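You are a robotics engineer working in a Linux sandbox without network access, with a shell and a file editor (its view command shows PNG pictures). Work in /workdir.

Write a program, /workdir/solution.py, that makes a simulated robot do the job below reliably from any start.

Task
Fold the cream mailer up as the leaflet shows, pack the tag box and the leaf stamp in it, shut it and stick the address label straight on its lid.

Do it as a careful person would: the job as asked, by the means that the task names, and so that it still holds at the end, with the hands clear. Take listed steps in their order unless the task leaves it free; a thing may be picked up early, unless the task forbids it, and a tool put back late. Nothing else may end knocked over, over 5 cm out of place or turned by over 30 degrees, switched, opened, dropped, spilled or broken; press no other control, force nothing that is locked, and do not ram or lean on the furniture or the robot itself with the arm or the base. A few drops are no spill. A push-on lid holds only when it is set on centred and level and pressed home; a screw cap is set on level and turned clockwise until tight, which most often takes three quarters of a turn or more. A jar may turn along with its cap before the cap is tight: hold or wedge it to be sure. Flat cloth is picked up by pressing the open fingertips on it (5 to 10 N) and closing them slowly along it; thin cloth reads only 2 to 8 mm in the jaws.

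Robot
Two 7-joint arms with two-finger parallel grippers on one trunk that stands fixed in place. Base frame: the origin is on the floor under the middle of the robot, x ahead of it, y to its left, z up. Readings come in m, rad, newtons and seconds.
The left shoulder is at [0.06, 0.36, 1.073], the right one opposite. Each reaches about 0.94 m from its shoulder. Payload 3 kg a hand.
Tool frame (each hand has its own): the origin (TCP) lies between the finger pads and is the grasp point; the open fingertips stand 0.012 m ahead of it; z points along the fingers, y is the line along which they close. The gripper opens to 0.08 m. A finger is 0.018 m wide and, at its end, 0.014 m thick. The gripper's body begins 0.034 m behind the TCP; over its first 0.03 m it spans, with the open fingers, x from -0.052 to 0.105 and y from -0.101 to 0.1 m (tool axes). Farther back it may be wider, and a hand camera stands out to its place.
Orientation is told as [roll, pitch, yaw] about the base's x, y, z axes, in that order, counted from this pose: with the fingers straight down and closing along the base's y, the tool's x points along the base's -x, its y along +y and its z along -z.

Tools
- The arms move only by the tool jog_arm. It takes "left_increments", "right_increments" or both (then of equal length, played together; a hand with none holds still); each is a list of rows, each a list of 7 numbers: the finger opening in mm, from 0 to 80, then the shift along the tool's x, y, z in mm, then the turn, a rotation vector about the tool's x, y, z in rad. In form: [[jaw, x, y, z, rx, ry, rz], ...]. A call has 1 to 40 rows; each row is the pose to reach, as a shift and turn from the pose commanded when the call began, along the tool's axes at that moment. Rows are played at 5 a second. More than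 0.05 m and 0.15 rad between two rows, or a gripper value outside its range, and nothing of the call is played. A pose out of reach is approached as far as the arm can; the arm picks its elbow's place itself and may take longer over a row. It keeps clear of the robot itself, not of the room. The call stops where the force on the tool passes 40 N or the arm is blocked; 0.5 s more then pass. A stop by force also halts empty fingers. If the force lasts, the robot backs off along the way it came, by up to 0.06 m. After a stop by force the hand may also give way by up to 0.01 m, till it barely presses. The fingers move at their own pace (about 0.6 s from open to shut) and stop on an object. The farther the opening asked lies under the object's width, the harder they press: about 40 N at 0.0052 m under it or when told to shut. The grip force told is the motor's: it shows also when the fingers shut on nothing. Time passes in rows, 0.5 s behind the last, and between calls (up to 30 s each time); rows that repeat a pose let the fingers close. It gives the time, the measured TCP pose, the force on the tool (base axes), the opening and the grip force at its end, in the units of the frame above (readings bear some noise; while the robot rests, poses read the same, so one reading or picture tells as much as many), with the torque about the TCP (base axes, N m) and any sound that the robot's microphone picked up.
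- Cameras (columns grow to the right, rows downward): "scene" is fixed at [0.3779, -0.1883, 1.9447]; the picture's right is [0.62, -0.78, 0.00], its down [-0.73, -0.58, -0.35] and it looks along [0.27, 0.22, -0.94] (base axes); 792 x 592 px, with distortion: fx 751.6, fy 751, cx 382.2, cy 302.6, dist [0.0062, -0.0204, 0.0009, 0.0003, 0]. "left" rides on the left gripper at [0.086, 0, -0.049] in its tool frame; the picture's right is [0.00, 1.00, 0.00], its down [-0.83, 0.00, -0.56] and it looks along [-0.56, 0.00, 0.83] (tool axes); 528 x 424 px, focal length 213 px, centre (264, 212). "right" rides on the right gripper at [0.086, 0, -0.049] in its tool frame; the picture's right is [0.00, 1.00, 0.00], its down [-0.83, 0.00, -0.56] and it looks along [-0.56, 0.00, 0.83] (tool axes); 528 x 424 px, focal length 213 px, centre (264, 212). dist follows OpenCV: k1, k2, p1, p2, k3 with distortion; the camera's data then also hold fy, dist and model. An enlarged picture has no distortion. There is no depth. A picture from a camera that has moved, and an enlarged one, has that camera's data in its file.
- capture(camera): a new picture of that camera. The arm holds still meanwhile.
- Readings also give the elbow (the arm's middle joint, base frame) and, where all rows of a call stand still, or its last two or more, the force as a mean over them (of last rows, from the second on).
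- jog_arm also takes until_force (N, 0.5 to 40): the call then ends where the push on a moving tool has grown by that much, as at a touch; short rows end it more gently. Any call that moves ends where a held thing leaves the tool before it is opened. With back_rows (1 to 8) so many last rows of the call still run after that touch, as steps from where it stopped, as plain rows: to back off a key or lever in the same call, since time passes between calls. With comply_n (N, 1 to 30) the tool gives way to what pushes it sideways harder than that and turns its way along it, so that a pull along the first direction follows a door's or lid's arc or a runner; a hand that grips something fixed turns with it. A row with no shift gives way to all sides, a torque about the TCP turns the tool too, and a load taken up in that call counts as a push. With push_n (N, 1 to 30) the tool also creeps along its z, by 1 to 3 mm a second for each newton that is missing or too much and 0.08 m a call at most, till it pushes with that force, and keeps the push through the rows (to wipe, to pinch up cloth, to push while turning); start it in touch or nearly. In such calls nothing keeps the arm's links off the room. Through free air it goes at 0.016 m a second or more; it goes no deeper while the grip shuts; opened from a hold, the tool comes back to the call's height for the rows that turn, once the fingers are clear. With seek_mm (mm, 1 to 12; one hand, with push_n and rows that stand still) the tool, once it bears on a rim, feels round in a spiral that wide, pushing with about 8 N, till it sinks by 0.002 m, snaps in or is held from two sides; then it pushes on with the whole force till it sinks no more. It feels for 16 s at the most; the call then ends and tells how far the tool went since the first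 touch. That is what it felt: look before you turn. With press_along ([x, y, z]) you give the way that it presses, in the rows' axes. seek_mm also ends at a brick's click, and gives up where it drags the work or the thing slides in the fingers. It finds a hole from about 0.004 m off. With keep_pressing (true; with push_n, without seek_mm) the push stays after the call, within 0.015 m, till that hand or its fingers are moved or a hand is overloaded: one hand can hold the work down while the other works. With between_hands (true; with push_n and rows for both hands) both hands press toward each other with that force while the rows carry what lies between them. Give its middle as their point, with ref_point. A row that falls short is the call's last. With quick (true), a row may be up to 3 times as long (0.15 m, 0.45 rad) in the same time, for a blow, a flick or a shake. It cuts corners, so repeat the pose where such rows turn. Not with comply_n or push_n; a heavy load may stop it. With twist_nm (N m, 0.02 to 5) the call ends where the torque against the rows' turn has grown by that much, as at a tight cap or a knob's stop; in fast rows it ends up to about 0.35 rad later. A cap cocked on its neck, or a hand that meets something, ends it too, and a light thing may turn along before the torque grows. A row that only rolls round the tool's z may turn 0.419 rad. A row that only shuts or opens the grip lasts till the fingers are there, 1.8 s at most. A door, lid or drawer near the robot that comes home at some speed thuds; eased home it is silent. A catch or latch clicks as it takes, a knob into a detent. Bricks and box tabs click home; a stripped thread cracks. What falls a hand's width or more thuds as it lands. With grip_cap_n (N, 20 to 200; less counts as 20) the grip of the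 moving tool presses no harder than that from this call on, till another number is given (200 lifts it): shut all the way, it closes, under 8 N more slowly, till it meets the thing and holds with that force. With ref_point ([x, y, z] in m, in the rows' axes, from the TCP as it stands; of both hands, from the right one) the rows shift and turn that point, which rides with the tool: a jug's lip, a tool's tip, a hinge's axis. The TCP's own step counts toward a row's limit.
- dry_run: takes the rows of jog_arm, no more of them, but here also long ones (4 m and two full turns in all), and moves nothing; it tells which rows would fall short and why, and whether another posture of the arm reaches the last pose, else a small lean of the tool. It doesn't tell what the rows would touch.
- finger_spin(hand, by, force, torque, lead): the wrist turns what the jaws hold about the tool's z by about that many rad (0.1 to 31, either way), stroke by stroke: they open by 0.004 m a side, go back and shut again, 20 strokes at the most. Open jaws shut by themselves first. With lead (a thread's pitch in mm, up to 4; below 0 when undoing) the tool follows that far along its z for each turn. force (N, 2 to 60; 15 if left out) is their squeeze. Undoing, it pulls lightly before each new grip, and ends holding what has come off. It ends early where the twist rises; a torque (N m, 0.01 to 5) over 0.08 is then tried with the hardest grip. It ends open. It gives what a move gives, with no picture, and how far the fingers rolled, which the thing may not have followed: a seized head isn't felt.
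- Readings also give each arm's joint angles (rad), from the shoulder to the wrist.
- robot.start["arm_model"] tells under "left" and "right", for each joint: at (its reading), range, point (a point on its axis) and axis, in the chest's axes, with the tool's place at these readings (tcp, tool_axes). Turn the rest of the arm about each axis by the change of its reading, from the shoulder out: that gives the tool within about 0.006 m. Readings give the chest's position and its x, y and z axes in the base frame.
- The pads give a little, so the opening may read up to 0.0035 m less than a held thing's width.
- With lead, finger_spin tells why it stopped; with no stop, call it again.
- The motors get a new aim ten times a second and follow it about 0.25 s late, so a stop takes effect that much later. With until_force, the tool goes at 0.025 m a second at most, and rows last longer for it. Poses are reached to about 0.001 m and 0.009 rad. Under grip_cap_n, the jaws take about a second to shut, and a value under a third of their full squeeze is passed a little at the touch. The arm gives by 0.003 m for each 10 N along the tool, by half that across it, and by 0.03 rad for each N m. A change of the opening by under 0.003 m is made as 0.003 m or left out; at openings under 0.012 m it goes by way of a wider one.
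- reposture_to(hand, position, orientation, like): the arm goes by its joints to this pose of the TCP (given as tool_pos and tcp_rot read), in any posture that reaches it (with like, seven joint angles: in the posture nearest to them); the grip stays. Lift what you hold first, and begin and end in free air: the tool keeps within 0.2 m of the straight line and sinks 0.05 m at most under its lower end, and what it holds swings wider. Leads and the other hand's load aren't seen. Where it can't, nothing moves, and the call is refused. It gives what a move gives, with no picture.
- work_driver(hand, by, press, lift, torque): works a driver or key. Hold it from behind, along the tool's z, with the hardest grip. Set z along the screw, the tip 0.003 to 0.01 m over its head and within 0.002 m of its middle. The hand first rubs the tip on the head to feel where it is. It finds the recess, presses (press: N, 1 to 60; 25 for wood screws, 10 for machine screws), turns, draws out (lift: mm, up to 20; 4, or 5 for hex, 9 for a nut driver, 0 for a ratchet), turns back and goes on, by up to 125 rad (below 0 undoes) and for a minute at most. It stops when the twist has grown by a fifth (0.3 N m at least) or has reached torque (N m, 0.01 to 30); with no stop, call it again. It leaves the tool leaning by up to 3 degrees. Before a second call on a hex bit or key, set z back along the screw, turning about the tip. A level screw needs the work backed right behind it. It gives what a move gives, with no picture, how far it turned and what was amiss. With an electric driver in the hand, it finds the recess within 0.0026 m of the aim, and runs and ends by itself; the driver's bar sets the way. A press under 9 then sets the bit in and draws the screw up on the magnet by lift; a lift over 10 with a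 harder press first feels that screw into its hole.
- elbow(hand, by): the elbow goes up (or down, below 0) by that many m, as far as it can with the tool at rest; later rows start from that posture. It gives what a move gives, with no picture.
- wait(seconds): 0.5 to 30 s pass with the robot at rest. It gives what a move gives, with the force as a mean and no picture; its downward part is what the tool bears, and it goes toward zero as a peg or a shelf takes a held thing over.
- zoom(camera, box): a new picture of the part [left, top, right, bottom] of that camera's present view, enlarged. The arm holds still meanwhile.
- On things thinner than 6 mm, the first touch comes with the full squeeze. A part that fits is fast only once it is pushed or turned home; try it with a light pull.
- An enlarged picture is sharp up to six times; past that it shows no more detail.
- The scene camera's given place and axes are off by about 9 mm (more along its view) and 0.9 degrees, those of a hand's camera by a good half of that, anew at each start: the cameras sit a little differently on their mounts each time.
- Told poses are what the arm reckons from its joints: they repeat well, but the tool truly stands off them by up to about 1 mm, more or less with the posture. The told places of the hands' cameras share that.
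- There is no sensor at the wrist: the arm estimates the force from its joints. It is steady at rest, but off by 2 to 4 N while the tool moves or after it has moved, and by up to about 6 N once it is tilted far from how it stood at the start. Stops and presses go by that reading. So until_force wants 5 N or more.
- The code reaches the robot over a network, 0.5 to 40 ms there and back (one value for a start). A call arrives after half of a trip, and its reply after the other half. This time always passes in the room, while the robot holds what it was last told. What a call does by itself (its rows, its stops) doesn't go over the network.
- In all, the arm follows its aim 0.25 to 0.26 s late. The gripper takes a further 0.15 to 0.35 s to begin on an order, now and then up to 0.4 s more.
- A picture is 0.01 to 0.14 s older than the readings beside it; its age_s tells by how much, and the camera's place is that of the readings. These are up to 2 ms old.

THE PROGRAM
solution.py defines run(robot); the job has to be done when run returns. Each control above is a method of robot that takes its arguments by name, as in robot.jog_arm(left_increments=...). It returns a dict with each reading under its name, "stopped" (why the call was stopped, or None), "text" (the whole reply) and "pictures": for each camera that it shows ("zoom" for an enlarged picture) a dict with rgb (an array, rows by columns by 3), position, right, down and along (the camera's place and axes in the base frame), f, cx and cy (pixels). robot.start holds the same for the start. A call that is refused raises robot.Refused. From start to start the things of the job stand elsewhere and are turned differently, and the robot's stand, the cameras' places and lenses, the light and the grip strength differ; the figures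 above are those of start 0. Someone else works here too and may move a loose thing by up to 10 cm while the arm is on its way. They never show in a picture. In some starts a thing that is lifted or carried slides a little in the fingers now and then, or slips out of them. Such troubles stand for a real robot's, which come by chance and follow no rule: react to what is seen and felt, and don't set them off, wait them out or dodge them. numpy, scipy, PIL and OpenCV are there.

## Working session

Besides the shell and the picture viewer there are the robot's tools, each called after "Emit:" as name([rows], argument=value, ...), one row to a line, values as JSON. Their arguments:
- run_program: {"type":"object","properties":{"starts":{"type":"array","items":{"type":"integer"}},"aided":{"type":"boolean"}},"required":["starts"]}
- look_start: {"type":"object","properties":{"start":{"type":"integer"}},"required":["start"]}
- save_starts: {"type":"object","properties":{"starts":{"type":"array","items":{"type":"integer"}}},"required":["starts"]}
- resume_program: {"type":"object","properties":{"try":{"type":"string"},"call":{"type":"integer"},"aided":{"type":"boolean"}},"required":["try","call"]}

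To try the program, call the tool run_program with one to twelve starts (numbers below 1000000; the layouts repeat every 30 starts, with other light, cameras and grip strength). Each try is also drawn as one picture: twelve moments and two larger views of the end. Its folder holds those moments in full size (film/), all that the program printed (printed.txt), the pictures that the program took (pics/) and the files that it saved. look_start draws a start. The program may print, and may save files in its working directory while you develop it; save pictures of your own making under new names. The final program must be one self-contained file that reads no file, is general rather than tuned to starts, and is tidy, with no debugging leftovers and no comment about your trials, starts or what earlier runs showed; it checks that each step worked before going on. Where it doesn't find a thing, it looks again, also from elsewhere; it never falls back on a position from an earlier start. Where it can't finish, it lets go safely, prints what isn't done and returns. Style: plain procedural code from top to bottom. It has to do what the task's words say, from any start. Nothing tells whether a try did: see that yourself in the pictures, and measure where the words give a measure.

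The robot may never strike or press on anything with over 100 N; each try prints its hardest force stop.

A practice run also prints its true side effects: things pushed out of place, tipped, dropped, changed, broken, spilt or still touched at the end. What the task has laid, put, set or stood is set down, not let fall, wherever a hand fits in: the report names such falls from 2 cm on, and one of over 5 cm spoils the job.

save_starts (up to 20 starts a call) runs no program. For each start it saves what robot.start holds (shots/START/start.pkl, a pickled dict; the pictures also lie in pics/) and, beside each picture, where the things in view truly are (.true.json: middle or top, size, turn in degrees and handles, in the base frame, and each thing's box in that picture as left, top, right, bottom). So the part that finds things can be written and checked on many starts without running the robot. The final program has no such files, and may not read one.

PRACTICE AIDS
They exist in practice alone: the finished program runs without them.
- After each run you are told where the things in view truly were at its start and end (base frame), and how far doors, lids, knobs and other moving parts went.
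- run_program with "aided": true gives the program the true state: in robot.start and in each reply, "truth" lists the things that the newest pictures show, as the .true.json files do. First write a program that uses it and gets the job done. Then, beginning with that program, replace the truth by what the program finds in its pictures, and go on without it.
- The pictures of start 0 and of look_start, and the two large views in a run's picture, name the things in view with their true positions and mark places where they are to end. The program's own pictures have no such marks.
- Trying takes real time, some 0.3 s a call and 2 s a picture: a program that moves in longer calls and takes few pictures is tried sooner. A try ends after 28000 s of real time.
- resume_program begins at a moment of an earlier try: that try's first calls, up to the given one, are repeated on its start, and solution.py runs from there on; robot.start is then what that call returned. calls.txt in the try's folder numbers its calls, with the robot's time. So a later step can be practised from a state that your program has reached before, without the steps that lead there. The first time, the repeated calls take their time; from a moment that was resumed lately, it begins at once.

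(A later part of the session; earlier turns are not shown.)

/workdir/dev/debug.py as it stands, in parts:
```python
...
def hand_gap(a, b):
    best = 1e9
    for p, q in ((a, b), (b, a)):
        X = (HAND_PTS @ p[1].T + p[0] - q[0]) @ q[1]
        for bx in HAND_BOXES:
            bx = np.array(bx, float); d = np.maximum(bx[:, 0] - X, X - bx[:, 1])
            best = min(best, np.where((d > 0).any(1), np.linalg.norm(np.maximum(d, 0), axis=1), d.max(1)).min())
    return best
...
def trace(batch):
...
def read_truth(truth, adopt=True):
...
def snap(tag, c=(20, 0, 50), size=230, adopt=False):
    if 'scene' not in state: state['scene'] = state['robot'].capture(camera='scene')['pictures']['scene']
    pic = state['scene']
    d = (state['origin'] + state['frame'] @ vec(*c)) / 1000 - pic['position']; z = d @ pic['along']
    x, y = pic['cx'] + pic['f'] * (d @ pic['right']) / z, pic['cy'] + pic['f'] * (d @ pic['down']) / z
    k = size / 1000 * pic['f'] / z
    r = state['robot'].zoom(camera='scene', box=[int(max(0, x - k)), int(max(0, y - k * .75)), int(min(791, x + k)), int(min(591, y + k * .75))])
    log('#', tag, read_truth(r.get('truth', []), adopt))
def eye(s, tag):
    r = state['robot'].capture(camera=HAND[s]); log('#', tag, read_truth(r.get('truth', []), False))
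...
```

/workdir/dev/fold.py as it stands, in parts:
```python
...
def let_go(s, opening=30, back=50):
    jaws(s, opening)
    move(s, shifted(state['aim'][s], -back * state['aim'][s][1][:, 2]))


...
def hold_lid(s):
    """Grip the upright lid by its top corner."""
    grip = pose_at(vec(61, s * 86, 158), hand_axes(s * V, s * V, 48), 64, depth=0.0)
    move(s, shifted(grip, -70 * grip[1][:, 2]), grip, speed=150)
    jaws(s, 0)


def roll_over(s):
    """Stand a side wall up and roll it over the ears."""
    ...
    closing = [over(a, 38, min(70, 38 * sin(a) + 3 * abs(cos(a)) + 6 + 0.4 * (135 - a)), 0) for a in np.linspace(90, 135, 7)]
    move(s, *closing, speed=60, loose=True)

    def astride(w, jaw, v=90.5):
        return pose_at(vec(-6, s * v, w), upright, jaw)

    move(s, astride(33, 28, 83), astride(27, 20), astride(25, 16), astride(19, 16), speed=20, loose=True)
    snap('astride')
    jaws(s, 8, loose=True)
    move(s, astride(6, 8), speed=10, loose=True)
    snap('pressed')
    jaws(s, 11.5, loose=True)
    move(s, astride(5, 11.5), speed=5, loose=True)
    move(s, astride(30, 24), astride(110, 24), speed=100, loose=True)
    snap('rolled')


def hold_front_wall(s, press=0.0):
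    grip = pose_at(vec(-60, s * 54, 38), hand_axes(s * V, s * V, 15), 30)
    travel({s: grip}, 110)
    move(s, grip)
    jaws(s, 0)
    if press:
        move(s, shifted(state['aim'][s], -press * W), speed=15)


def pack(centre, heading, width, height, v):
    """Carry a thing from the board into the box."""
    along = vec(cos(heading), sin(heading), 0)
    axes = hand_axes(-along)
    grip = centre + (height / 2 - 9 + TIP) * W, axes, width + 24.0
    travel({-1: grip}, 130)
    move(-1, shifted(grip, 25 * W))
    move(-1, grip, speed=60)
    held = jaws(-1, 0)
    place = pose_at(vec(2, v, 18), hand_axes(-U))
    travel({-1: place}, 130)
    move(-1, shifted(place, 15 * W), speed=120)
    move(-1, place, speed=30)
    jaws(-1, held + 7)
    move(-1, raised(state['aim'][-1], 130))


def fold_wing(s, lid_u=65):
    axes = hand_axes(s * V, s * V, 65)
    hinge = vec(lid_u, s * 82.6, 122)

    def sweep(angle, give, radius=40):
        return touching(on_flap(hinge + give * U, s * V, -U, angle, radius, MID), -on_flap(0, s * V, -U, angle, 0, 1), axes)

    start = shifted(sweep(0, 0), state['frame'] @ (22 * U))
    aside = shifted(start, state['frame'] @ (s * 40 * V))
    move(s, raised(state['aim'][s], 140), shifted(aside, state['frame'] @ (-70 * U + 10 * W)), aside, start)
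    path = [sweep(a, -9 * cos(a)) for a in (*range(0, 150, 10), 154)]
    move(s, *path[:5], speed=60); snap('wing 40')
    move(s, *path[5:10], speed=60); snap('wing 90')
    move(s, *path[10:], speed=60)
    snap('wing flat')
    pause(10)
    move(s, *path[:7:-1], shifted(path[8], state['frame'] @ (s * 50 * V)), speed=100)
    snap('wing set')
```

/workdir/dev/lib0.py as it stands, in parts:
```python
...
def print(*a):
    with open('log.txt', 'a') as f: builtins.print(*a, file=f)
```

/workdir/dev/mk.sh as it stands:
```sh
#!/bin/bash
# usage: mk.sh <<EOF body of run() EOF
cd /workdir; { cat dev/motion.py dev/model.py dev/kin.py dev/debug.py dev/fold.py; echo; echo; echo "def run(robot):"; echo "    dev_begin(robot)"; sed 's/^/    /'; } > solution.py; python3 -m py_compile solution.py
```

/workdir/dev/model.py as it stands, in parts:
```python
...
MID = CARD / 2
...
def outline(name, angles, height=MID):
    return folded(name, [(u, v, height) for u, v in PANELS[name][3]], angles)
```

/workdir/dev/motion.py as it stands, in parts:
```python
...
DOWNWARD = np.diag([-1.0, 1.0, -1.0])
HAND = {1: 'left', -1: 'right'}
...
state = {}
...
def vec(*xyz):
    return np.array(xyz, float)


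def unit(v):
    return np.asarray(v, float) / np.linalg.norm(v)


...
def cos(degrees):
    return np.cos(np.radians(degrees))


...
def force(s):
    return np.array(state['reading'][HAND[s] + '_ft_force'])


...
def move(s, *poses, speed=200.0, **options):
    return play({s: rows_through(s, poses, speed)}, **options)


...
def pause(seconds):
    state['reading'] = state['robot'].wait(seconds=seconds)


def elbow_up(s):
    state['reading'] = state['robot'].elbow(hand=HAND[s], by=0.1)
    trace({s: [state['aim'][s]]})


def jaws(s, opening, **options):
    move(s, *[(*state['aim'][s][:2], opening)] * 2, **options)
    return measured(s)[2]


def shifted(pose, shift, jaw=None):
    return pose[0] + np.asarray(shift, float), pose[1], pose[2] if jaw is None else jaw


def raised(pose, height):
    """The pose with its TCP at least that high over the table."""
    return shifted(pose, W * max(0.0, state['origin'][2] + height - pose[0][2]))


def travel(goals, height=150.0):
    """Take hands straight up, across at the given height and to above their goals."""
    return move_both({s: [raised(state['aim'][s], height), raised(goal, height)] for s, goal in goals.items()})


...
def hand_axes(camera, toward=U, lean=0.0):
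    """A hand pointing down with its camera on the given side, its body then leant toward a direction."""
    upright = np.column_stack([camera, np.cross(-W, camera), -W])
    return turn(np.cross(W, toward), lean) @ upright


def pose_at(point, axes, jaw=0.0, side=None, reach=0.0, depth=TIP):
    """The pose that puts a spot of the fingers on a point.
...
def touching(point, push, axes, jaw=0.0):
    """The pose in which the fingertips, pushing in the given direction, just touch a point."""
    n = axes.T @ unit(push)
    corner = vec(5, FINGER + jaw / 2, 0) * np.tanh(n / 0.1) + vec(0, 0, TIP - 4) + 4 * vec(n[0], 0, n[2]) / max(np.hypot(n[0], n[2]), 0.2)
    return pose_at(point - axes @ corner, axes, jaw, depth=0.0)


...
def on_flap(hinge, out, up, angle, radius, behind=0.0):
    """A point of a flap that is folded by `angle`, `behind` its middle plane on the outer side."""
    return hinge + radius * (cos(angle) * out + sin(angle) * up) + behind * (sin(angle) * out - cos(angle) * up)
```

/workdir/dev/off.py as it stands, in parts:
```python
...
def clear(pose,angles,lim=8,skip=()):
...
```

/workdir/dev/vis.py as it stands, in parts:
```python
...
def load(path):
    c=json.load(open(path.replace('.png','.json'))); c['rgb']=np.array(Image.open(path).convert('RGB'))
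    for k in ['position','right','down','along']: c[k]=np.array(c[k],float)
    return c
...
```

View /workdir/runs/048_start2/film.png

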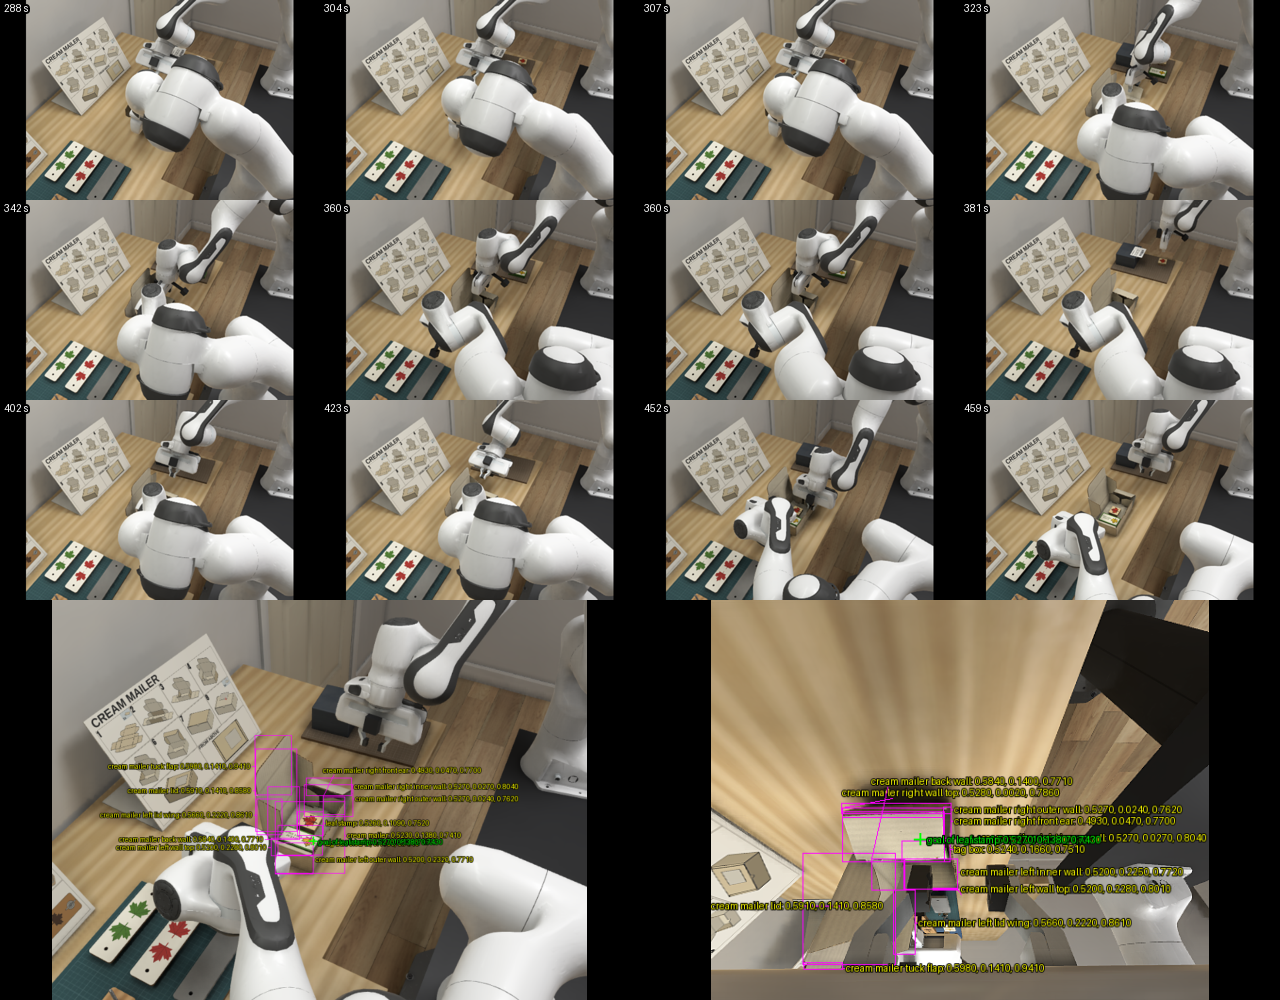

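```bash
cd /workdir; cat dev/off.py dev/vis.py dev/mont.py; python3 - <<'E'
import json,glob
for f in sorted(glob.glob('shots/2/pics/*.true.json'))+sorted(glob.glob('shots/2/*.true.json')):
    for t in json.load(open(f))['things']:
        if 'label' in t['name'] or 'feeder' in t['name']: print(f,t)
E
cat runs/048_start2/printed.txt | tail -5; ls runs/048_start2
```

```text
# offline geometry helpers: exec(open('dev/off.py').read())
import cv2
for f in ('motion','model','kin','debug','fold'): exec(open(f'/workdir/dev/{f}.py').read())
state['origin']=vec(0,0,0); state['frame']=np.eye(3)
def hand_parts(jaw):
    j=jaw/2; B={'body':HAND_BOXES[:3],'box':HAND_BOXES[3:4],'cam':HAND_BOXES[4:6],'wrist':HAND_BOXES[6:7]}
    for k,n in ((1,'+'),(-1,'-')):
        yy=lambda a,b:tuple(sorted((k*(j+a),k*(j+b))))
        B['tip'+n]=[((-9,9),yy(0,14),(-6.5,8)),((-7.5,7.5),yy(0,14),(8,11)),((-5,5),yy(0,14),(11,12))]
        B['fing'+n]=[((-10,10),yy(3,17),(-12,-6.5)),((-10,10),yy(5,21),(-18,-12)),((-10.5,10.5),yy(5,26),(-34,-18))]
    return B
def panel_points(name,angles):
    P=np.array(PANELS[name][3],float); lo,hi=P.min(0),P.max(0)
    g=np.array(np.meshgrid(np.arange(lo[0],hi[0],4),np.arange(lo[1],hi[1],4))).reshape(2,-1).T
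    g=[p for p in g if cv2.pointPolygonTest(P.astype(np.float32),tuple(map(float,p)),False)>0]
    e=np.vstack([a+(b-a)*np.linspace(0,1,int(np.linalg.norm(b-a)/1.5)+2)[:,None] for a,b in zip(P,np.roll(P,-1,0))])
    return np.column_stack([np.vstack([np.array(g).reshape(-1,2),e]),np.full(len(g)+len(e),MID)])
_PP={n:panel_points(n,{}) for n in PANELS}
def box_d(X,bx):
    bx=np.array(bx,float); d=np.maximum(bx[:,0]-X,X-bx[:,1]); return np.where((d>0).any(1),np.linalg.norm(np.maximum(d,0),axis=1),d.max(1)).min()
def clear(pose,angles,lim=8,skip=()):
    out=[]
    parts=hand_parts(pose[2])
    for n in PANELS:
        if n in skip: continue
        X=(folded(n,_PP[n],angles)-pose[0])@pose[1]
        for k,bs in parts.items():
            d=min(box_d(X,b) for b in bs)-MID
            if d<lim: out.append(f"{k}~{n if isinstance(n,str) else n[0]+'LR'[n[1]<0]}:{d:.0f}")
    for k,bs in parts.items():
        z=min(((np.array(b)[:,0]+_G*np.diff(np.array(b))[:,0])@pose[1].T+pose[0])[:,2].min() for b in bs)
        if z<lim and not k.startswith('tip'): out.append(f'{k}~table:{z:.0f}')
    return ' '.join(out)
def draw(scenes,path='/workdir/v/a.png',scale=1.0,size=(400,330)):
    # scenes: list of (angles, [poses]); three views each
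    views=[(-V,W,vec(0,0,110)),(U,W,vec(30,0,110)),(-V,U,vec(30,0,0))]
    img=np.full((size[1]*len(scenes),size[0]*3,3),255,np.uint8)
    for r,(angles,poses) in enumerate(scenes):
        for c,(a,b,o) in enumerate(views):
            t=np.full((size[1],size[0],3),255,np.uint8)
            px=lambda P:np.round(np.column_stack([(P-o)@a*scale+size[0]/2,size[1]/2-(P-o)@b*scale])).astype(np.int32)
            for n in PANELS: cv2.polylines(t,[px(outline(n,angles))],True,(0,110,160),1,cv2.LINE_AA)
            for pose,col in zip(poses,((200,0,0),(0,0,200))):
                for bs in hand_parts(pose[2]).values():
                    for bx in bs:
                        C=np.array(np.meshgrid(*bx)).reshape(3,-1).T@pose[1].T+pose[0]
                        cv2.polylines(t,[cv2.convexHull(px(C))],True,col,1,cv2.LINE_AA)
            t[-1]=t[:,-1]=0; img[r*size[1]:(r+1)*size[1],c*size[0]:(c+1)*size[0]]=t
    cv2.imwrite(path,img)
def lean2(cam, s, side, back): return turn(V, back) @ hand_axes(cam, s*V, side)
import json, numpy as np, cv2
from PIL import Image
def load(path):
    c=json.load(open(path.replace('.png','.json'))); c['rgb']=np.array(Image.open(path).convert('RGB'))
    for k in ['position','right','down','along']: c[k]=np.array(c[k],float)
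    return c
def proj(c,P):
    d=np.asarray(P)-c['position']; z=d@c['along']; x=d@c['right']/z; y=d@c['down']/z
    if 'dist' in c:
        k1,k2,p1,p2,k3=c['dist']; r=x*x+y*y; s=1+k1*r+k2*r*r+k3*r**3
        x,y=x*s+2*p1*x*y+p2*(r+2*x*x), y*s+p1*(r+2*y*y)+2*p2*x*y
    return np.stack([c['cx']+c['f']*x,c['cy']+c.get('fy',c['f'])*y],-1)
def ortho(c,org,yaw,ur,vr,res):
    # picture: u up, v left
    u=np.arange(ur[1],ur[0],-res); v=np.arange(vr[1],vr[0],-res)
    U,V=np.meshgrid(u,v,indexing='ij'); cs,sn=np.cos(yaw),np.sin(yaw)
    P=np.stack([org[0]+U*cs-V*sn,org[1]+U*sn+V*cs,org[2]+0*U],-1)
    m=proj(c,P).astype(np.float32)
    return cv2.remap(c['rgb'],m[...,0],m[...,1],cv2.INTER_CUBIC)
import sys,glob
from PIL import Image, ImageDraw
# usage: mont.py rundir cols width [numbers...]  -> v/a.png
run=sorted(glob.glob(f'/workdir/runs/{int(sys.argv[1]):03d}_*'))[0]; cols=int(sys.argv[2]); w=int(sys.argv[3])
fs=[f for f in sorted(glob.glob(run+'/pics/*.png')) if not f.split('/')[-1].startswith('000')]
a=sys.argv[4:]
if a and ':' in a[0]: fs=eval('fs['+a[0]+']')
elif a: fs=[f for f in fs if str(int(f.split('/')[-1].split('_')[0])) in a]
h=int(w*0.76); rows=(len(fs)+cols-1)//cols
W=Image.new('RGB',(w*cols,h*rows))
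for i,f in enumerate(fs):
    im=Image.open(f).convert('RGB'); im.thumbnail((w,h),Image.LANCZOS) if im.width>w or im.height>h else None
    ImageDraw.Draw(im).text((3,3),f.split('/')[-1][:-4],fill=(255,0,0)); W.paste(im,((i%cols)*w,(i//cols)*h))
W.save('/workdir/v/a.png'); print(len(fs),W.size)
shots/2/pics/000_left.true.json {'name': 'address label', 'centre': [0.58, -0.279, 0.824], 'size': [0.084, 0.066, 0.0], 'yaw': -85.0, 'tilt': 0, 'foot_top_z': [0.824, 0.825], 'box': [0, 170, 50, 215]}
shots/2/pics/000_left.true.json {'name': 'label feeder', 'centre': [0.63, -0.275, 0.786], 'size': [0.12, 0.118, 0.075], 'yaw': -85.0, 'tilt': 0, 'foot_top_z': [0.749, 0.824], 'box': [0, 170, 113, 250]}
shots/2/pics/000_right.true.json {'name': 'address label', 'centre': [0.58, -0.279, 0.824], 'size': [0.084, 0.066, 0.0], 'yaw': -85.0, 'tilt': 0, 'foot_top_z': [0.824, 0.825], 'box': [228, 133, 292, 184]}
shots/2/pics/000_right.true.json {'name': 'label feeder', 'centre': [0.63, -0.275, 0.786], 'size': [0.12, 0.118, 0.075], 'yaw': -85.0, 'tilt': 0, 'foot_top_z': [0.749, 0.824], 'box': [220, 141, 304, 224]}
shots/2/pics/000_scene.true.json {'name': 'address label', 'centre': [0.58, -0.279, 0.824], 'size': [0.084, 0.066, 0.0], 'yaw': -85.0, 'tilt': 0, 'foot_top_z': [0.824, 0.825], 'box': [426, 141, 467, 171]}
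shots/2/pics/000_scene.true.json {'name': 'label feeder', 'centre': [0.63, -0.275, 0.786], 'size': [0.12, 0.118, 0.075], 'yaw': -85.0, 'tilt': 0, 'foot_top_z': [0.749, 0.824], 'box': [391, 136, 464, 204]}
calls.txt
film
film.png
log.txt
pics
printed.txt
solution.py
```

```bash
cd /workdir; for r in 045 046 047; do echo == $r; cut -c1-170 runs/${r}_start2/log.txt; sed -n '/^def run/,$p' runs/${r}_start2/solution.py | tail -n +3; done
```

```text
== 045
# begin d[0. 0.] dyaw 0.0 z1 tilt 0 B=84 F=86 Lbe=91 Lfe=91 Li=126 Lo=89 Lt=11 Rbe=90 Rfe=90 lid=7
  t290 L[-6 88 38] e[-0.1 -2.5  1.1] j16.4 stopped in row 6 (left hand): the held thing left the tool; the commanded pose is now the measured one
# 16 {'left outer wall': 90.4, 'left wall top': 40.6, 'left inner wall': 126.5, 'back wall': 84.3, 'front wall': 86.3, 'left back ear': 89.9} 2.2
  t292 L[-5 90 37] j12.1 (rF[3 4 2])
# pinch20 {'left outer wall': 90.5, 'left wall top': 46.7, 'left inner wall': 126.3, 'back wall': 84.4, 'front wall': 86.4, 'left back ear': 90.0} 17.1
  t293 L[-5 91 36] e[0.6 1.5 7. ] F[-7  4 21] j9.0
# 17 {'left outer wall': 90.5, 'left wall top': 57.7, 'left inner wall': 121.6, 'back wall': 84.5, 'front wall': 86.5, 'left back ear': 90.0} 19.3
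  t294 L[-5 91 33] e[1.2 1.1 8.6] F[-6  5 26] j9.0
# 12 {'left outer wall': 90.4, 'left wall top': 60.0, 'left inner wall': 119.6, 'back wall': 84.5, 'front wall': 86.5, 'left back ear': 90.0} 19.4
  t296 L[-5 91 33] e[1.1 0.8 8.6] j16.1
# open16 {'left outer wall': 90.2, 'left wall top': 53.4, 'left inner wall': 120.3, 'back wall': 84.5, 'front wall': 86.5, 'left back ear': 89.8} 0.6
  t297 L[-4 90 29] e[ 1.6 -0.3  9.4] F[-6  1 30] j15.8
# 8 {'left outer wall': 90.1, 'left wall top': 70.6, 'left inner wall': 103.0, 'back wall': 84.5, 'front wall': 86.5, 'left back ear': 90.0} 0.1
  t298 L[-4 90 29] e[ 1.7 -0.2  9.4] F[-4  0 27] j13.0
# pinch {'left outer wall': 90.0, 'left wall top': 70.2, 'left inner wall': 104.4, 'back wall': 84.5, 'front wall': 86.4, 'left back ear': 90.6} 17.6
  t301 L[-4 90 31] e[ 1.7  0.1 10.6] j16.1
# open16 {'left outer wall': 89.7, 'left wall top': 61.2, 'left inner wall': 111.5, 'back wall': 84.7, 'front wall': 86.1, 'left back ear': 89.5} 0.6
  t302 L[-4 90 29] e[ 1.7 -0.3 12.4] F[-4  1 33] j16.1 (rF[4 3 1])
# 5 {'left outer wall': 89.3, 'left wall top': 72.7, 'left inner wall': 100.3, 'back wall': 84.6, 'front wall': 86.1, 'left back ear': 89.4} 0.1
  t304 L[-5 91 42] j16.1
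# up {'left outer wall': 89.5, 'left wall top': 56.9, 'left inner wall': 112.2, 'back wall': 84.0, 'front wall': 86.1, 'left back ear': 89.5} 0.5
  t305 L[-5 90 42] j40.3
# open {'left outer wall': 87.8, 'left wall top': 52.1, 'left inner wall': 99.5, 'back wall': 83.8, 'front wall': 86.1, 'left back ear': 89.1} 0.2
    s=1; upright=hand_axes(-U); top=vec(0,90,60)
    def sn(t):
        r = state['robot'].capture(camera='left'); a={x['name'][13:]:x for x in r['truth']}
        log('#',t,{k:a[k]['now'] for k in ('left outer wall','left wall top','left inner wall','back wall','front wall','left back ear') if k in a}, state['reading']['left_grasp_force'])
    def over(angle, radius, jaw, reach):
        _, v, w = on_flap(top, W, -V, angle, radius, 3)
        return pose_at(vec(-6, s * v, w), upright, jaw, side=-s * V, reach=jaw / 2 + reach)
    state['aim'][1]=(*state['aim'][1][:2],35.0)
    at=lambda w,j: pose_at(vec(-6,90,w),upright,j)
    move(s, pose_at(vec(-6,83,33),upright,28), at(27,20), at(25,16), speed=20); sn('16')
    move(s, at(25,0), at(25,0), at(25,0), grip_cap_n=20); sn('pinch20')
    move(s, at(17,0), speed=10); sn('17')
    move(s, at(12,0), speed=10); sn('12')
    move(s, at(12,16),at(12,16)); sn('open16')
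    move(s, at(8,16), speed=10); sn('8')
    move(s, at(8,0),at(8,0)); sn('pinch')
    move(s, at(8,16),at(8,16)); sn('open16')
    move(s, at(5,16), speed=10); sn('5')
    move(s, at(30,16), speed=20); sn('up')
    move(s, at(30,40),at(30,40)); sn('open')
== 046
# begin d[0. 0.] dyaw 0.0 z1 tilt 0 B=84 F=86 Lbe=91 Lfe=91 Li=126 Lo=89 Lt=11 Rbe=90 Rfe=90 lid=7
  t290 L[-6 88 38] e[-0.1 -2.5  1.1] j16.4 stopped in row 6 (left hand): the held thing left the tool; the commanded pose is now the measured one
# 16 [90.4, 40.6, 126.5, 84.3, 86.3, 89.9] 2.2
  t292 L[-6 91 34] F[0 0 4] j9.0
# pinch50 [90.5, 55.3, 123.5, 84.5, 86.4, 90.0] 24.0
  t293 L[-6 91 34] e[0.4 1.1 5.2] F[-5  3 16] j8.7
# 17 [90.5, 57.8, 121.6, 84.5, 86.5, 89.9] 39.4
  t294 L[-5 91 34] e[0.5 1.  9.1] F[-7  5 27] j8.7
# 13 [90.5, 58.5, 120.9, 84.5, 86.5, 89.9] 38.8
  t295 L[-6 91 34] e[0.4 1.  8.5] F[-6  3 25] j9.0
# cap20 [90.4, 59.9, 119.6, 84.5, 86.5, 90.0] 20.4
  t297 L[-5 91 31] e[ 1.2  0.9 10. ] F[-7  3 29] j9.0
# 9 [90.4, 60.6, 119.0, 84.6, 86.5, 90.0] 21.5
  t298 L[-5 91 30] e[ 1.2  0.9 12.3] F[-7  5 38] j9.0
# 6 [90.3, 62.9, 116.8, 84.6, 86.5, 89.9] 20.6
# wait [90.3, 66.2, 113.6, 84.7, 86.5, 89.8] 21.0
  t304 L[-5 91 41] j16.1
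# up [89.6, 54.9, 113.9, 84.1, 86.4, 89.5] 0.9
  t306 L[-5 91 42] j40.3
# open [87.9, 50.2, 102.2, 84.0, 86.4, 89.2] 0.3
{'name': 'cream mailer left outer wall', 'centre': [0.522, 0.229, 0.772], 'moves': 'turns', 'axis': [1.0, -0.06, 0.0], 'pivot': [0.522, 0.228, 0.742], 'now': 87.9, 'shut_
{'name': 'cream mailer left inner wall', 'centre': [0.521, 0.211, 0.78], 'handles': [[0.521, 0.201, 0.762]], 'moves': 'turns', 'axis': [1.0, -0.06, 0.0], 'pivot': [0.522,
{'name': 'cream mailer left wall top', 'centre': [0.522, 0.228, 0.803], 'moves': 'turns', 'axis': [1.0, -0.06, 0.0], 'pivot': [0.522, 0.23, 0.801], 'now': 50.2, 'shut_ope
    s=1; upright=hand_axes(-U); top=vec(0,90,60)
    def sn(t):
        r = state['robot'].capture(camera='left'); a={x['name'][13:]:x for x in r['truth']}
        log('#',t,[a[k]['now'] for k in ('left outer wall','left wall top','left inner wall','back wall','front wall','left back ear') if k in a], state['reading']['left_grasp_force'])
    state['aim'][1]=(*state['aim'][1][:2],35.0)
    at=lambda w,j: pose_at(vec(-6,90,w),upright,j)
    move(s, pose_at(vec(-6,83,33),upright,28), at(27,20), at(25,16), speed=20); sn('16')
    move(s, at(22,0), at(22,0), at(22,0), grip_cap_n=50); sn('pinch50')
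    move(s, at(17,0), speed=10); sn('17')
    move(s, at(13,0), speed=10); sn('13')
    move(s, at(13,0), at(13,0), at(13,0), grip_cap_n=20); sn('cap20')
    move(s, at(9,0), speed=5); sn('9')
    move(s, at(6,0), speed=5); sn('6')
    pause(4); sn('wait')
    move(s, at(30,16), speed=20); sn('up')
    move(s, at(30,40),at(30,40)); sn('open')
    r=state['robot'].capture(camera='left')
    for x in r['truth']:
        if 'left' in x['name'] and 'wall' in x['name']: log(x)
== 047
# begin d[0. 0.] dyaw 0.0 z1 tilt 0 B=84 F=86 Lbe=91 Lfe=91 Li=126 Lo=89 Lt=11 Rbe=90 Rfe=90 lid=7
  t290 L[-6 88 38] e[ 0.3 -2.6  1.1] F[ 1 -5  5] j16.4 (rF[ 4  2 21])
# 16 [90.5, 42.3, 127.1, 84.4, 86.4, 89.9] 2.5
  t291 L[-5 89 32] e[ 0.6 -1.9  1.4] F[ 2 -4  4] j16.4 (rF[ 4  3 21])
# 19 [90.5, 46.3, 125.5, 84.4, 86.4, 89.9] 1.4
  t293 L[-6 90 31] j9.9 (rF[ 4  3 21])
# pinch8 [90.5, 55.1, 122.8, 84.5, 86.5, 90.0] 10.7
  t294 L[-5 91 31] e[ 0.5 -0.4  4.8] F[-1  0 12] j9.3 (rF[ 4  3 21])
# 14 [90.4, 58.7, 120.5, 84.5, 86.5, 90.0] 8.3
  t295 L[-6 90 31] e[ 0.2 -0.5  8.6] F[-3  2 23] j9.0 (rF[ 4  3 21])
# 10 [90.4, 60.6, 119.0, 84.5, 86.5, 90.0] 7.5
  t296 L[-5 91 28] e[ 0.9 -0.4 10.5] F[-6  2 31] j9.3 (rF[ 5  3 20]) heard: click, click
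# 6 [89.6, 80.5, 99.8, 84.5, 86.5, 89.5] 9.4
# wait [89.6, 80.7, 99.7, 86.0, 86.6, 89.5] 9.5
  t300 L[-5 91 29] e[ 1.1 -0.1 10.7] j11.5 (rF[ 2  2 23])
# 11 [89.6, 80.4, 99.7, 86.2, 87.8, 89.5] 0.2
  t301 L[-5 90 27] e[ 1.3 -1.3 10.4] F[-4  1 32] j11.5 (rF[ 2  2 22])
# 5 [90.4, 89.9, 90.6, 86.4, 88.0, 90.0] 0.2
# wait [90.4, 89.9, 90.5, 86.4, 88.0, 90.0] 0.3
  t306 L[-6 92 41] j16.4 (rF[ 3  2 22])
# up [89.5, 88.7, 90.6, 86.5, 88.0, 89.5] 0.0
  t307 L[-6 91 42] j40.6 (rF[ 3  1 22])
# open [89.5, 88.7, 90.6, 86.5, 88.0, 89.5] 0.0
    s=1; upright=hand_axes(-U); top=vec(0,90,60)
    def sn(t):
        r = state['robot'].capture(camera='left'); a={x['name'][13:]:x for x in r['truth']}
        log('#',t,[a[k]['now'] for k in ('left outer wall','left wall top','left inner wall','back wall','front wall','left back ear') if k in a], state['reading']['left_grasp_force'])
    state['aim'][1]=(*state['aim'][1][:2],35.0)
    at=lambda w,j: pose_at(vec(-6,91,w),upright,j)
    move(s, pose_at(vec(-6,83,33),upright,28), at(27,20), at(25,16), speed=20); sn('16')
    move(s, at(19,16), speed=10); sn('19')
    move(s, at(19,8), at(19,8), at(19,8)); sn('pinch8')
    move(s, at(14,8), speed=10); sn('14')
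    move(s, at(10,8), speed=10); sn('10')
    move(s, at(6,8), speed=5); sn('6')
    pause(2); sn('wait')
    move(s, at(6,11), at(6,11)); sn('11')
    move(s, at(5,11), speed=5); sn('5')
    pause(2); sn('wait')
    move(s, at(30,16), speed=20); sn('up')
    move(s, at(30,40),at(30,40)); sn('open')
```

```bash
cd /workdir; python3 - <<'E'
import re
s=open('dev/fold.py').read()
a=s.index("    jaws(s, 8, loose=True)\n    move(s, astride(6, 8)"); b=s.index("def hold_front_wall")
s=s[:a]+'''    depth, clicked = 9.0, False
    for jaw in (8, 11.5, 8, 11.5, 7.5, 11.5):
        jaws(s, jaw, loose=True)
        for _ in range(4):
            move(s, astride(depth, jaw), speed=8, loose=True)
            clicked = clicked or 'click' in state['heard']
            if force(s)[2] > 32 or clicked and jaw < 9:
                break
            depth -= min(3.0, (35 - force(s)[2]) / 2.8)
        pause(1.5)
        snap('pressed')
        if clicked and jaw > 9:
            break
    move(s, astride(30, 24), astride(110, 24), speed=100, loose=True)
    snap('rolled')


'''+s[b:]
a=s.index("def hold_front_wall"); b=s.index("def pack")
s=s[:a]+'''def hold_front_wall(s, press=0.0):
    grip = pose_at(vec(-60, s * 56, 42), hand_axes(s * V, s * V, 32), 30)
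    travel({s: shifted(grip, -50 * grip[1][:, 2])}, 110)
    move(s, shifted(grip, -50 * grip[1][:, 2]), grip)
    jaws(s, 0)
    if press:
        move(s, shifted(state['aim'][s], -press * W), speed=15)


def hold_side_wall(s):
    grip = pose_at(vec(-42, s * 90, 40), hand_axes(-U), 30)
    travel({s: grip}, 130)
    move(s, grip)
    jaws(s, 6)
    move(s, shifted(state['aim'][s], -5 * W), speed=15)


'''+s[b:]
s=s.replace("def fold_wing(s, lid_u=65):","def fold_wing(s, lid_u=65, give=9):").replace("sweep(a, -9 * cos(a))","sweep(a, -give * cos(a))")
s+='''

def fold_tuck(s):
    """Push the tuck flap forward and down while the other hand holds the lid."""
    knee, axes = vec(61, s * 25, 175.3), hand_axes(-U)

    def sweep(angle):
        radius = np.interp(angle, (75, 105), (42, 33))
        return touching(on_flap(knee, W, -U, angle, radius, MID), -on_flap(0, W, -U, angle, 0, 1), axes)

    start = shifted(sweep(0), state['frame'] @ (18 * U))
    travel({s: start}, 260)
    move(s, start)
    path = [sweep(a) for a in range(0, 121, 10)]
    move(s, *path, speed=60)
    snap('tuck down')
    pause(8)
    move(s, *path[:5:-1], raised(path[6], 260), speed=100)
    snap('tuck set')


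def roof(s, hinge, tilt, fold, on_lid, on_tuck, spare=0.0):
    """The pose whose open fingertips rest on the lid and the tuck flap, so far from the crease between them."""
    knee = on_flap(hinge, W, -U, tilt, 115)
    rear = on_flap(hinge, W, -U, tilt, 115 - on_lid, MID + spare)
    front = on_flap(knee, W, -U, tilt + fold, on_tuck, MID)
    across = unit(rear - front)
    along = np.cross(across, -V)
    axes = np.column_stack([s * V, np.cross(along, s * V), along])
    return pose_at((rear + front) / 2, axes, np.linalg.norm(rear - front))
'''
open('dev/fold.py','w').write(s)
E
cat > /tmp/t.py <<'E'
exec(open('/workdir/dev/off.py').read())
box={'front':90,'back':88}
for s in HAND: box.update({('front ear',s):90,('back ear',s):90,('outer',s):90,('top',s):90,('inner',s):90})
H=pose_at(vec(-60,56,42),hand_axes(V,V,32),3)
print('holder',clear(H,box,4))
print('gap chain',hand_gap(H,pose_at(vec(-6,-72,100),hand_axes(-U,-V,-22),3)),'astride',hand_gap(H,pose_at(vec(-6,-78,36),hand_axes(-U),35)), hand_gap(H,pose_at(vec(-6,-88,18),hand_axes(-U),8)))
hinge=vec(61,0,60.35)
b=dict(box); b.update({('wing',1):93,('wing',-1):93})
for tilt,fold,r1,r2 in ((2,68,45,32),(15,68,45,32),(15,90,48,32),(15,113,50,30),(40,113,50,30),(63,113,50,30),(68,113,50,30),(72,113,50,30)):
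    p=roof(1,hinge,tilt,fold,r1,r2); b.update(lid=tilt+2,tuck=fold)
    print(tilt,fold,p[0],round(p[2]),'z',p[1][:,2],np.linalg.det(p[1]).round(), round(np.degrees(np.arctan2(-p[1][0,2],-p[1][2,2]))),clear(p,b,5),'tip',outline('tuck',b)[2])
b.update(lid=2,tuck=68)
print('side',clear(pose_at(vec(-42,90,40),hand_axes(-U),10),b,12))
E
python3 /tmp/t.py
```

```text
holder tip+~front:-1 fing+~front:2 tip-~front:1 fing+~topL:4 fing+~innerL:4
gap chain 7.296550585665284 astride 20.349069670084088 29.936791019227137
2 68 [ 54.1   0.  164.9] 66 z [-0.9  0.  -0.5] 1.0 60 tip+~lid:1 tip-~tuck:0 tip [ 12.2  72.3 191.6]
15 68 [ 30.7   0.  160.6] 66 z [-0.7  0.  -0.7] 1.0 47 tip+~lid:1 tip-~tuck:0 tip [-16.   72.3 177.2]
15 90 [ 30.3   0.  154. ] 60 z [-0.7  0.  -0.8] 1.0 41 tip+~lid:0 tip-~tuck:0 tip [-14.8  72.3 159. ]
15 113 [ 33.6   0.  148.2] 49 z [-0.6  0.  -0.8] 1.0 38 tip+~lid:0 tip-~tuck:1 tip [ -6.3  72.3 142. ]
40 113 [ -1.    0.  128.3] 49 z [-0.2  0.  -1. ] 1.0 13 tip+~lid:0 tip-~tuck:1 tip [-34.5  72.3 105.9]
63 113 [-22.6   0.   98.7] 49 z [ 0.2  0.  -1. ] 1.0 -10 tip+~lid:0 tip-~tuck:0 tip [-44.7  72.3  64.9]
68 113 [-25.7   0.   91.3] 49 z [ 0.3  0.  -1. ] 1.0 -15 tip+~lid:0 tip-~tuck:0 tip [-44.7  72.3  55.7]
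72 113 [-27.6   0.   85.2] 49 z [ 0.3  0.  -0.9] 1.0 -19 tip-~front:2 tip+~lid:0 tip-~tuck:0 tip [-44.2  72.3  48.3]
side tip+~front:8 fing+~front:9 tip-~front:7 fing-~front:6 wrist~tuck:8 tip+~front earL:4 fing+~front earL:7 tip-~front earL:4 fing-~front earL:7 box~wingL:-0 wrist~wingL:7 tip+~outerL:1 fing+~outerL:4 tip-~outerL:7 fing-~outerL:10 tip+~topL:1 fing+~topL:4 tip-~topL:1 fing-~topL:3 tip+~innerL:8 fing+~innerL:11 tip-~innerL:-0 fing-~innerL:3
```

```bash
cd /workdir; python3 - <<'E'
s=open('dev/fold.py').read()
s=s[:s.index("def roof(")]+'''def shut_lid(s, lid=2.0, tuck=68.0):
    """Take the lid and its tuck flap between the fingers like a roof, lead the flap into the box and press the lid home."""
    hinge = vec(61, 0, 60.35)

    def roof(tilt, fold, spare=0.0):
        axes = hand_axes(s * V, U, min(45, 53 - tilt))
        front = on_flap(on_flap(hinge, W, -U, tilt, 115), W, -U, tilt + fold, 31, MID)
        normal, back = on_flap(0, W, -U, tilt, 0, 1), axes[:, 1] * np.sign(axes[0, 1])
        jaw = (MID + spare - (front - hinge) @ normal) / (back @ normal)
        return pose_at(front + jaw / 2 * back, axes, jaw)

    def pushed(tilt, radius, pitch, jaw):
        return pose_at(on_flap(hinge, W, -U, tilt, radius, MID), hand_axes(s * V, U, pitch), jaw, side=U, reach=jaw / 2)

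    start = roof(lid, tuck - 20, 18)
    above = shifted(start, -45 * start[1][:, 2])
    travel({s: above}, 260)
    move(s, above, start)
    snap('roof start')
    move(s, roof(lid, tuck, 12), roof(lid + 3, tuck + 3, 9), roof(10, tuck + 8, 6), roof(15, 85, 3), speed=30, loose=True)
    snap('roof 85')
    move(s, roof(15, 95, 2), roof(15, 103, 1), roof(15, 112), speed=30, loose=True)
    snap('roof 112')
    for part in ((20, 25, 30), (35, 40, 45, 50), (55, 60, 64, 68)):
        move(s, *[roof(tilt, 112) for tilt in part], speed=50, loose=True)
        snap('roof tilt')
    move(s, *[pushed(69, 66, -15, jaw) for jaw in np.linspace(52, 78, 7)], speed=30, loose=True)
    snap('opened')
    move(s, pushed(75, 70, -10, 78), pushed(82, 76, -5, 78), pushed(90, 82, 0, 78), speed=30, loose=True)
    snap('down')
    move(s, pushed(95, 82, 0, 78), speed=10, loose=True)
    pause(6)
    snap('pressed')
    move(s, raised(state['aim'][s], 130), loose=True)
    snap('shut')
'''
s=s.replace("grip = pose_at(vec(-42, s * 90, 40), hand_axes(-U), 30)\n    travel({s: grip}, 130)\n    move(s, grip)","grip = pose_at(vec(-38, s * 90, 40), hand_axes(-U, -U, 12), 30)\n    travel({s: shifted(grip, -40 * grip[1][:, 2])}, 130)\n    move(s, shifted(grip, -40 * grip[1][:, 2]), grip)")
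open('dev/fold.py','w').write(s)
s=open('dev/motion.py').read()
s=s.replace("def elbow_up(s):",'''def settle(s):
    """In free air, tell the robot the hand's aim outright, so that both agree on it again."""
    position, axes, _ = state['aim'][s]
    orientation = Rotation.from_matrix(axes @ DOWNWARD).as_euler('xyz')
    state['reading'] = state['robot'].reposture_to(hand=HAND[s], position=list(position / 1000), orientation=list(orientation), like=state['reading'][HAND[s] + '_joint angles'])
    trace({s: [state['aim'][s]]})


def elbow_up(s):''')
open('dev/motion.py','w').write(s)
E
dev/mk.sh <<'E'
state['aim'][1]=(*state['aim'][1][:2],40.0)
move(1, raised(state['aim'][1],110)); settle(1)
hold_front_wall(1, 5)
jaws(-1,40); state['aim'][-1]=shifted(state['aim'][-1], -10.5*W)
move(-1, shifted(state['aim'][-1], 10*W-70*state['aim'][-1][1][:,2]))
snap('swapped', adopt=True)
move(-1, pose_at(vec(-6,-200,150), hand_axes(-U,-V,25),70)); settle(-1)
roll_over(-1)
let_go(1,26,60)
move(1, pose_at(vec(-30,230,130), hand_axes(V,V,15),26))
r=robot.capture(camera='scene'); read_truth(r['truth'], False); snap('box', adopt=True)
move(-1, (vec(450,-290,920), DOWNWARD, 60.0)); eye(-1,'items')
for name,width,height,v in (('tag box',48,17,28),('leaf stamp',45,18,-30)):
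    x=state['true'][name]
    pack(1000*vec(*x['centre']), (x['yaw']+45)%90-45, width, height, v)
eye(-1,'packed')
move(-1, pose_at(vec(0,-190,190), hand_axes(-V,-V,48),64))
snap('PACKED', adopt=True)
hold_lid(-1); move(-1, shifted(state['aim'][-1], -8*W), speed=15)
fold_tuck(1)
move(1, pose_at(vec(0,190,240), hand_axes(V,V,30)))
fold_wing(1, 61, 0)
move(1, pose_at(vec(-38,170,130), hand_axes(-U),30))
let_go(-1,40,70)
snap('swap', adopt=True)
hold_side_wall(1)
move(-1, pose_at(vec(0,-190,160), hand_axes(-V,-V,60)))
fold_wing(-1)
let_go(1,26,50)
move(-1, pose_at(vec(0,-280,160), hand_axes(-V,-V,20)))
move(1, pose_at(vec(-60,170,200), hand_axes(V)))
snap('WINGS', adopt=True)
shut_lid(1, state['true_angles']['lid'], state['true_angles']['tuck'])
move(1, pose_at(vec(0,250,200), hand_axes(V))); pause(5)
snap('end')
E
```

```text
(no output)
```

Emit:
resume_program(try="047_start2", call=178, aided=true)

```text
start 2: the program crashed; ended at 541 s after 147 calls; force stops 9, the hardest at 42 N; side effects: none; picture: runs/049_start2/film.png
truly, at the start (base frame, m): cream mailer middle [0.508, 0.133, 0.741], turned -90.0 degrees; tag box middle [0.445, -0.241, 0.757], turned 5.0 degrees; cream mailer inside top [0.512, 0.133, 0.743], turned -90.0 degrees; leaf stamp middle [0.454, -0.341, 0.758], turned -81.0 degrees; address label middle [0.58, -0.279, 0.824], turned -85.0 degrees; label feeder middle [0.63, -0.275, 0.786], turned -85.0 degrees; brown project board middle [0.544, -0.283, 0.744], turned -85.0 degrees; cream mailer right outer wall middle [0.508, 0.01, 0.741], turned to -0.0 degrees (shut 90.0, open 0.0); cream mailer back wall middle [0.597, 0.132, 0.741], turned to -0.0 degrees (shut 90.0, open 0.0); cream mailer front wall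 middle [0.42, 0.133, 0.741], turned to 0.0 degrees (shut 90.0, open 0.0); cream mailer right wall top middle [0.508, -0.023, 0.741], turned to 0.0 degrees (shut 90.0, open 0.0); cream mailer right back ear middle [0.595, 0.016, 0.741], turned to 0.0 degrees (shut 90.0, open 0.0); cream mailer right front ear middle [0.421, 0.017, 0.741], turned to -0.0 degrees (shut 90.0, open 0.0); cream mailer right inner wall middle [0.508, -0.055, 0.741], turned to 0.0 degrees (shut 90.0, open 0.0); cream mailer left outer wall middle [0.509, 0.256, 0.741], turned to -0.0 degrees (shut 90.0, open 0.0); cream mailer lid middle [0.684, 0.132, 0.741], turned to -0.0 degrees (shut 90.0, open 0.0)
truly, at the end (base frame, m): cream mailer middle [0.518, 0.128, 0.741], turned -88.0 degrees; tag box middle [0.516, 0.152, 0.751], turned 3.0 degrees; cream mailer inside top [0.522, 0.128, 0.743], turned -88.0 degrees; address label middle [0.58, -0.279, 0.824], turned -85.0 degrees; cream mailer left lid wing middle [0.575, 0.233, 0.859], turned to 1.4 degrees (shut 90.0, open 0.0); cream mailer left wall top middle [0.515, 0.218, 0.801], turned to 87.0 degrees (shut 90.0, open 0.0); cream mailer tuck flap middle [0.555, 0.129, 0.922], turned to 75.7 degrees (shut 90.0, open 0.0); cream mailer left front ear middle [0.482, 0.217, 0.77], turned to 89.5 degrees (shut 90.0, open 0.0); label feeder middle [0.63, -0.275, 0.786], turned -85.0 degrees; cream mailer left outer wall middle [0.515, 0.221, 0.771], turned to 89.5 degrees (shut 90.0, open 0.0); cream mailer left inner wall middle [0.515, 0.214, 0.772], turned to 92.3 degrees (shut 90.0, open 0.0); brown project board middle [0.544, -0.283, 0.744], turned -85.0 degrees; cream mailer right lid wing middle [0.56, 0.049, 0.86], turned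 to 95.1 degrees (shut 90.0, open 0.0); cream mailer right wall top middle [0.521, 0.037, 0.801], turned to 88.7 degrees (shut 90.0, open 0.0); cream mailer lid middle [0.579, 0.13, 0.858], turned to -0.9 degrees (shut 90.0, open 0.0); cream mailer right outer wall middle [0.521, 0.034, 0.771], turned to 89.5 degrees (shut 90.0, open 0.0)
truly, parts that move: cream mailer right outer wall turns from 90 (shut) to 0 (open) degrees: -0 at the start, -0 to 90.5 on the way, 89.5 at the end; cream mailer back wall turns from 90 (shut) to 0 (open) degrees: -0 at the start, -0 to 91.1 on the way, 89.4 at the end; cream mailer front wall turns from 90 (shut) to 0 (open) degrees: 0 at the start, 0 to 90.1 on the way, 90.1 at the end; cream mailer right wall top turns from 90 (shut) to 0 (open) degrees: 0 at the start, 0 to 91.5 on the way, 88.7 at the end; cream mailer right back ear turns from 90 (shut) to 0 (open) degrees: 0 at the start, 0 to 90.2 on the way, 89.5 at the end; cream mailer right front ear turns from 90 (shut) to 0 (open) degrees: -0 at the start, -0 to 90.2 on the way, 89.5 at the end; cream mailer right inner wall turns from 90 (shut) to 0 (open) degrees: 0 at the start, 0 to 127.8 on the way, 90.6 at the end; cream mailer left outer wall turns from 90 (shut) to 0 (open) degrees: -0 at the start, -0 to 90.4 on the way, 89.5 at the end
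Traceback (most recent call last):
  File "solution.py", line 754, in run
    shut_lid(1, state['true_angles']['lid'], state['true_angles']['tuck'])
                                             ~~~~~~~~~~~~~~~~~~~~^^^^^^^^
KeyError: 'tuck'
```

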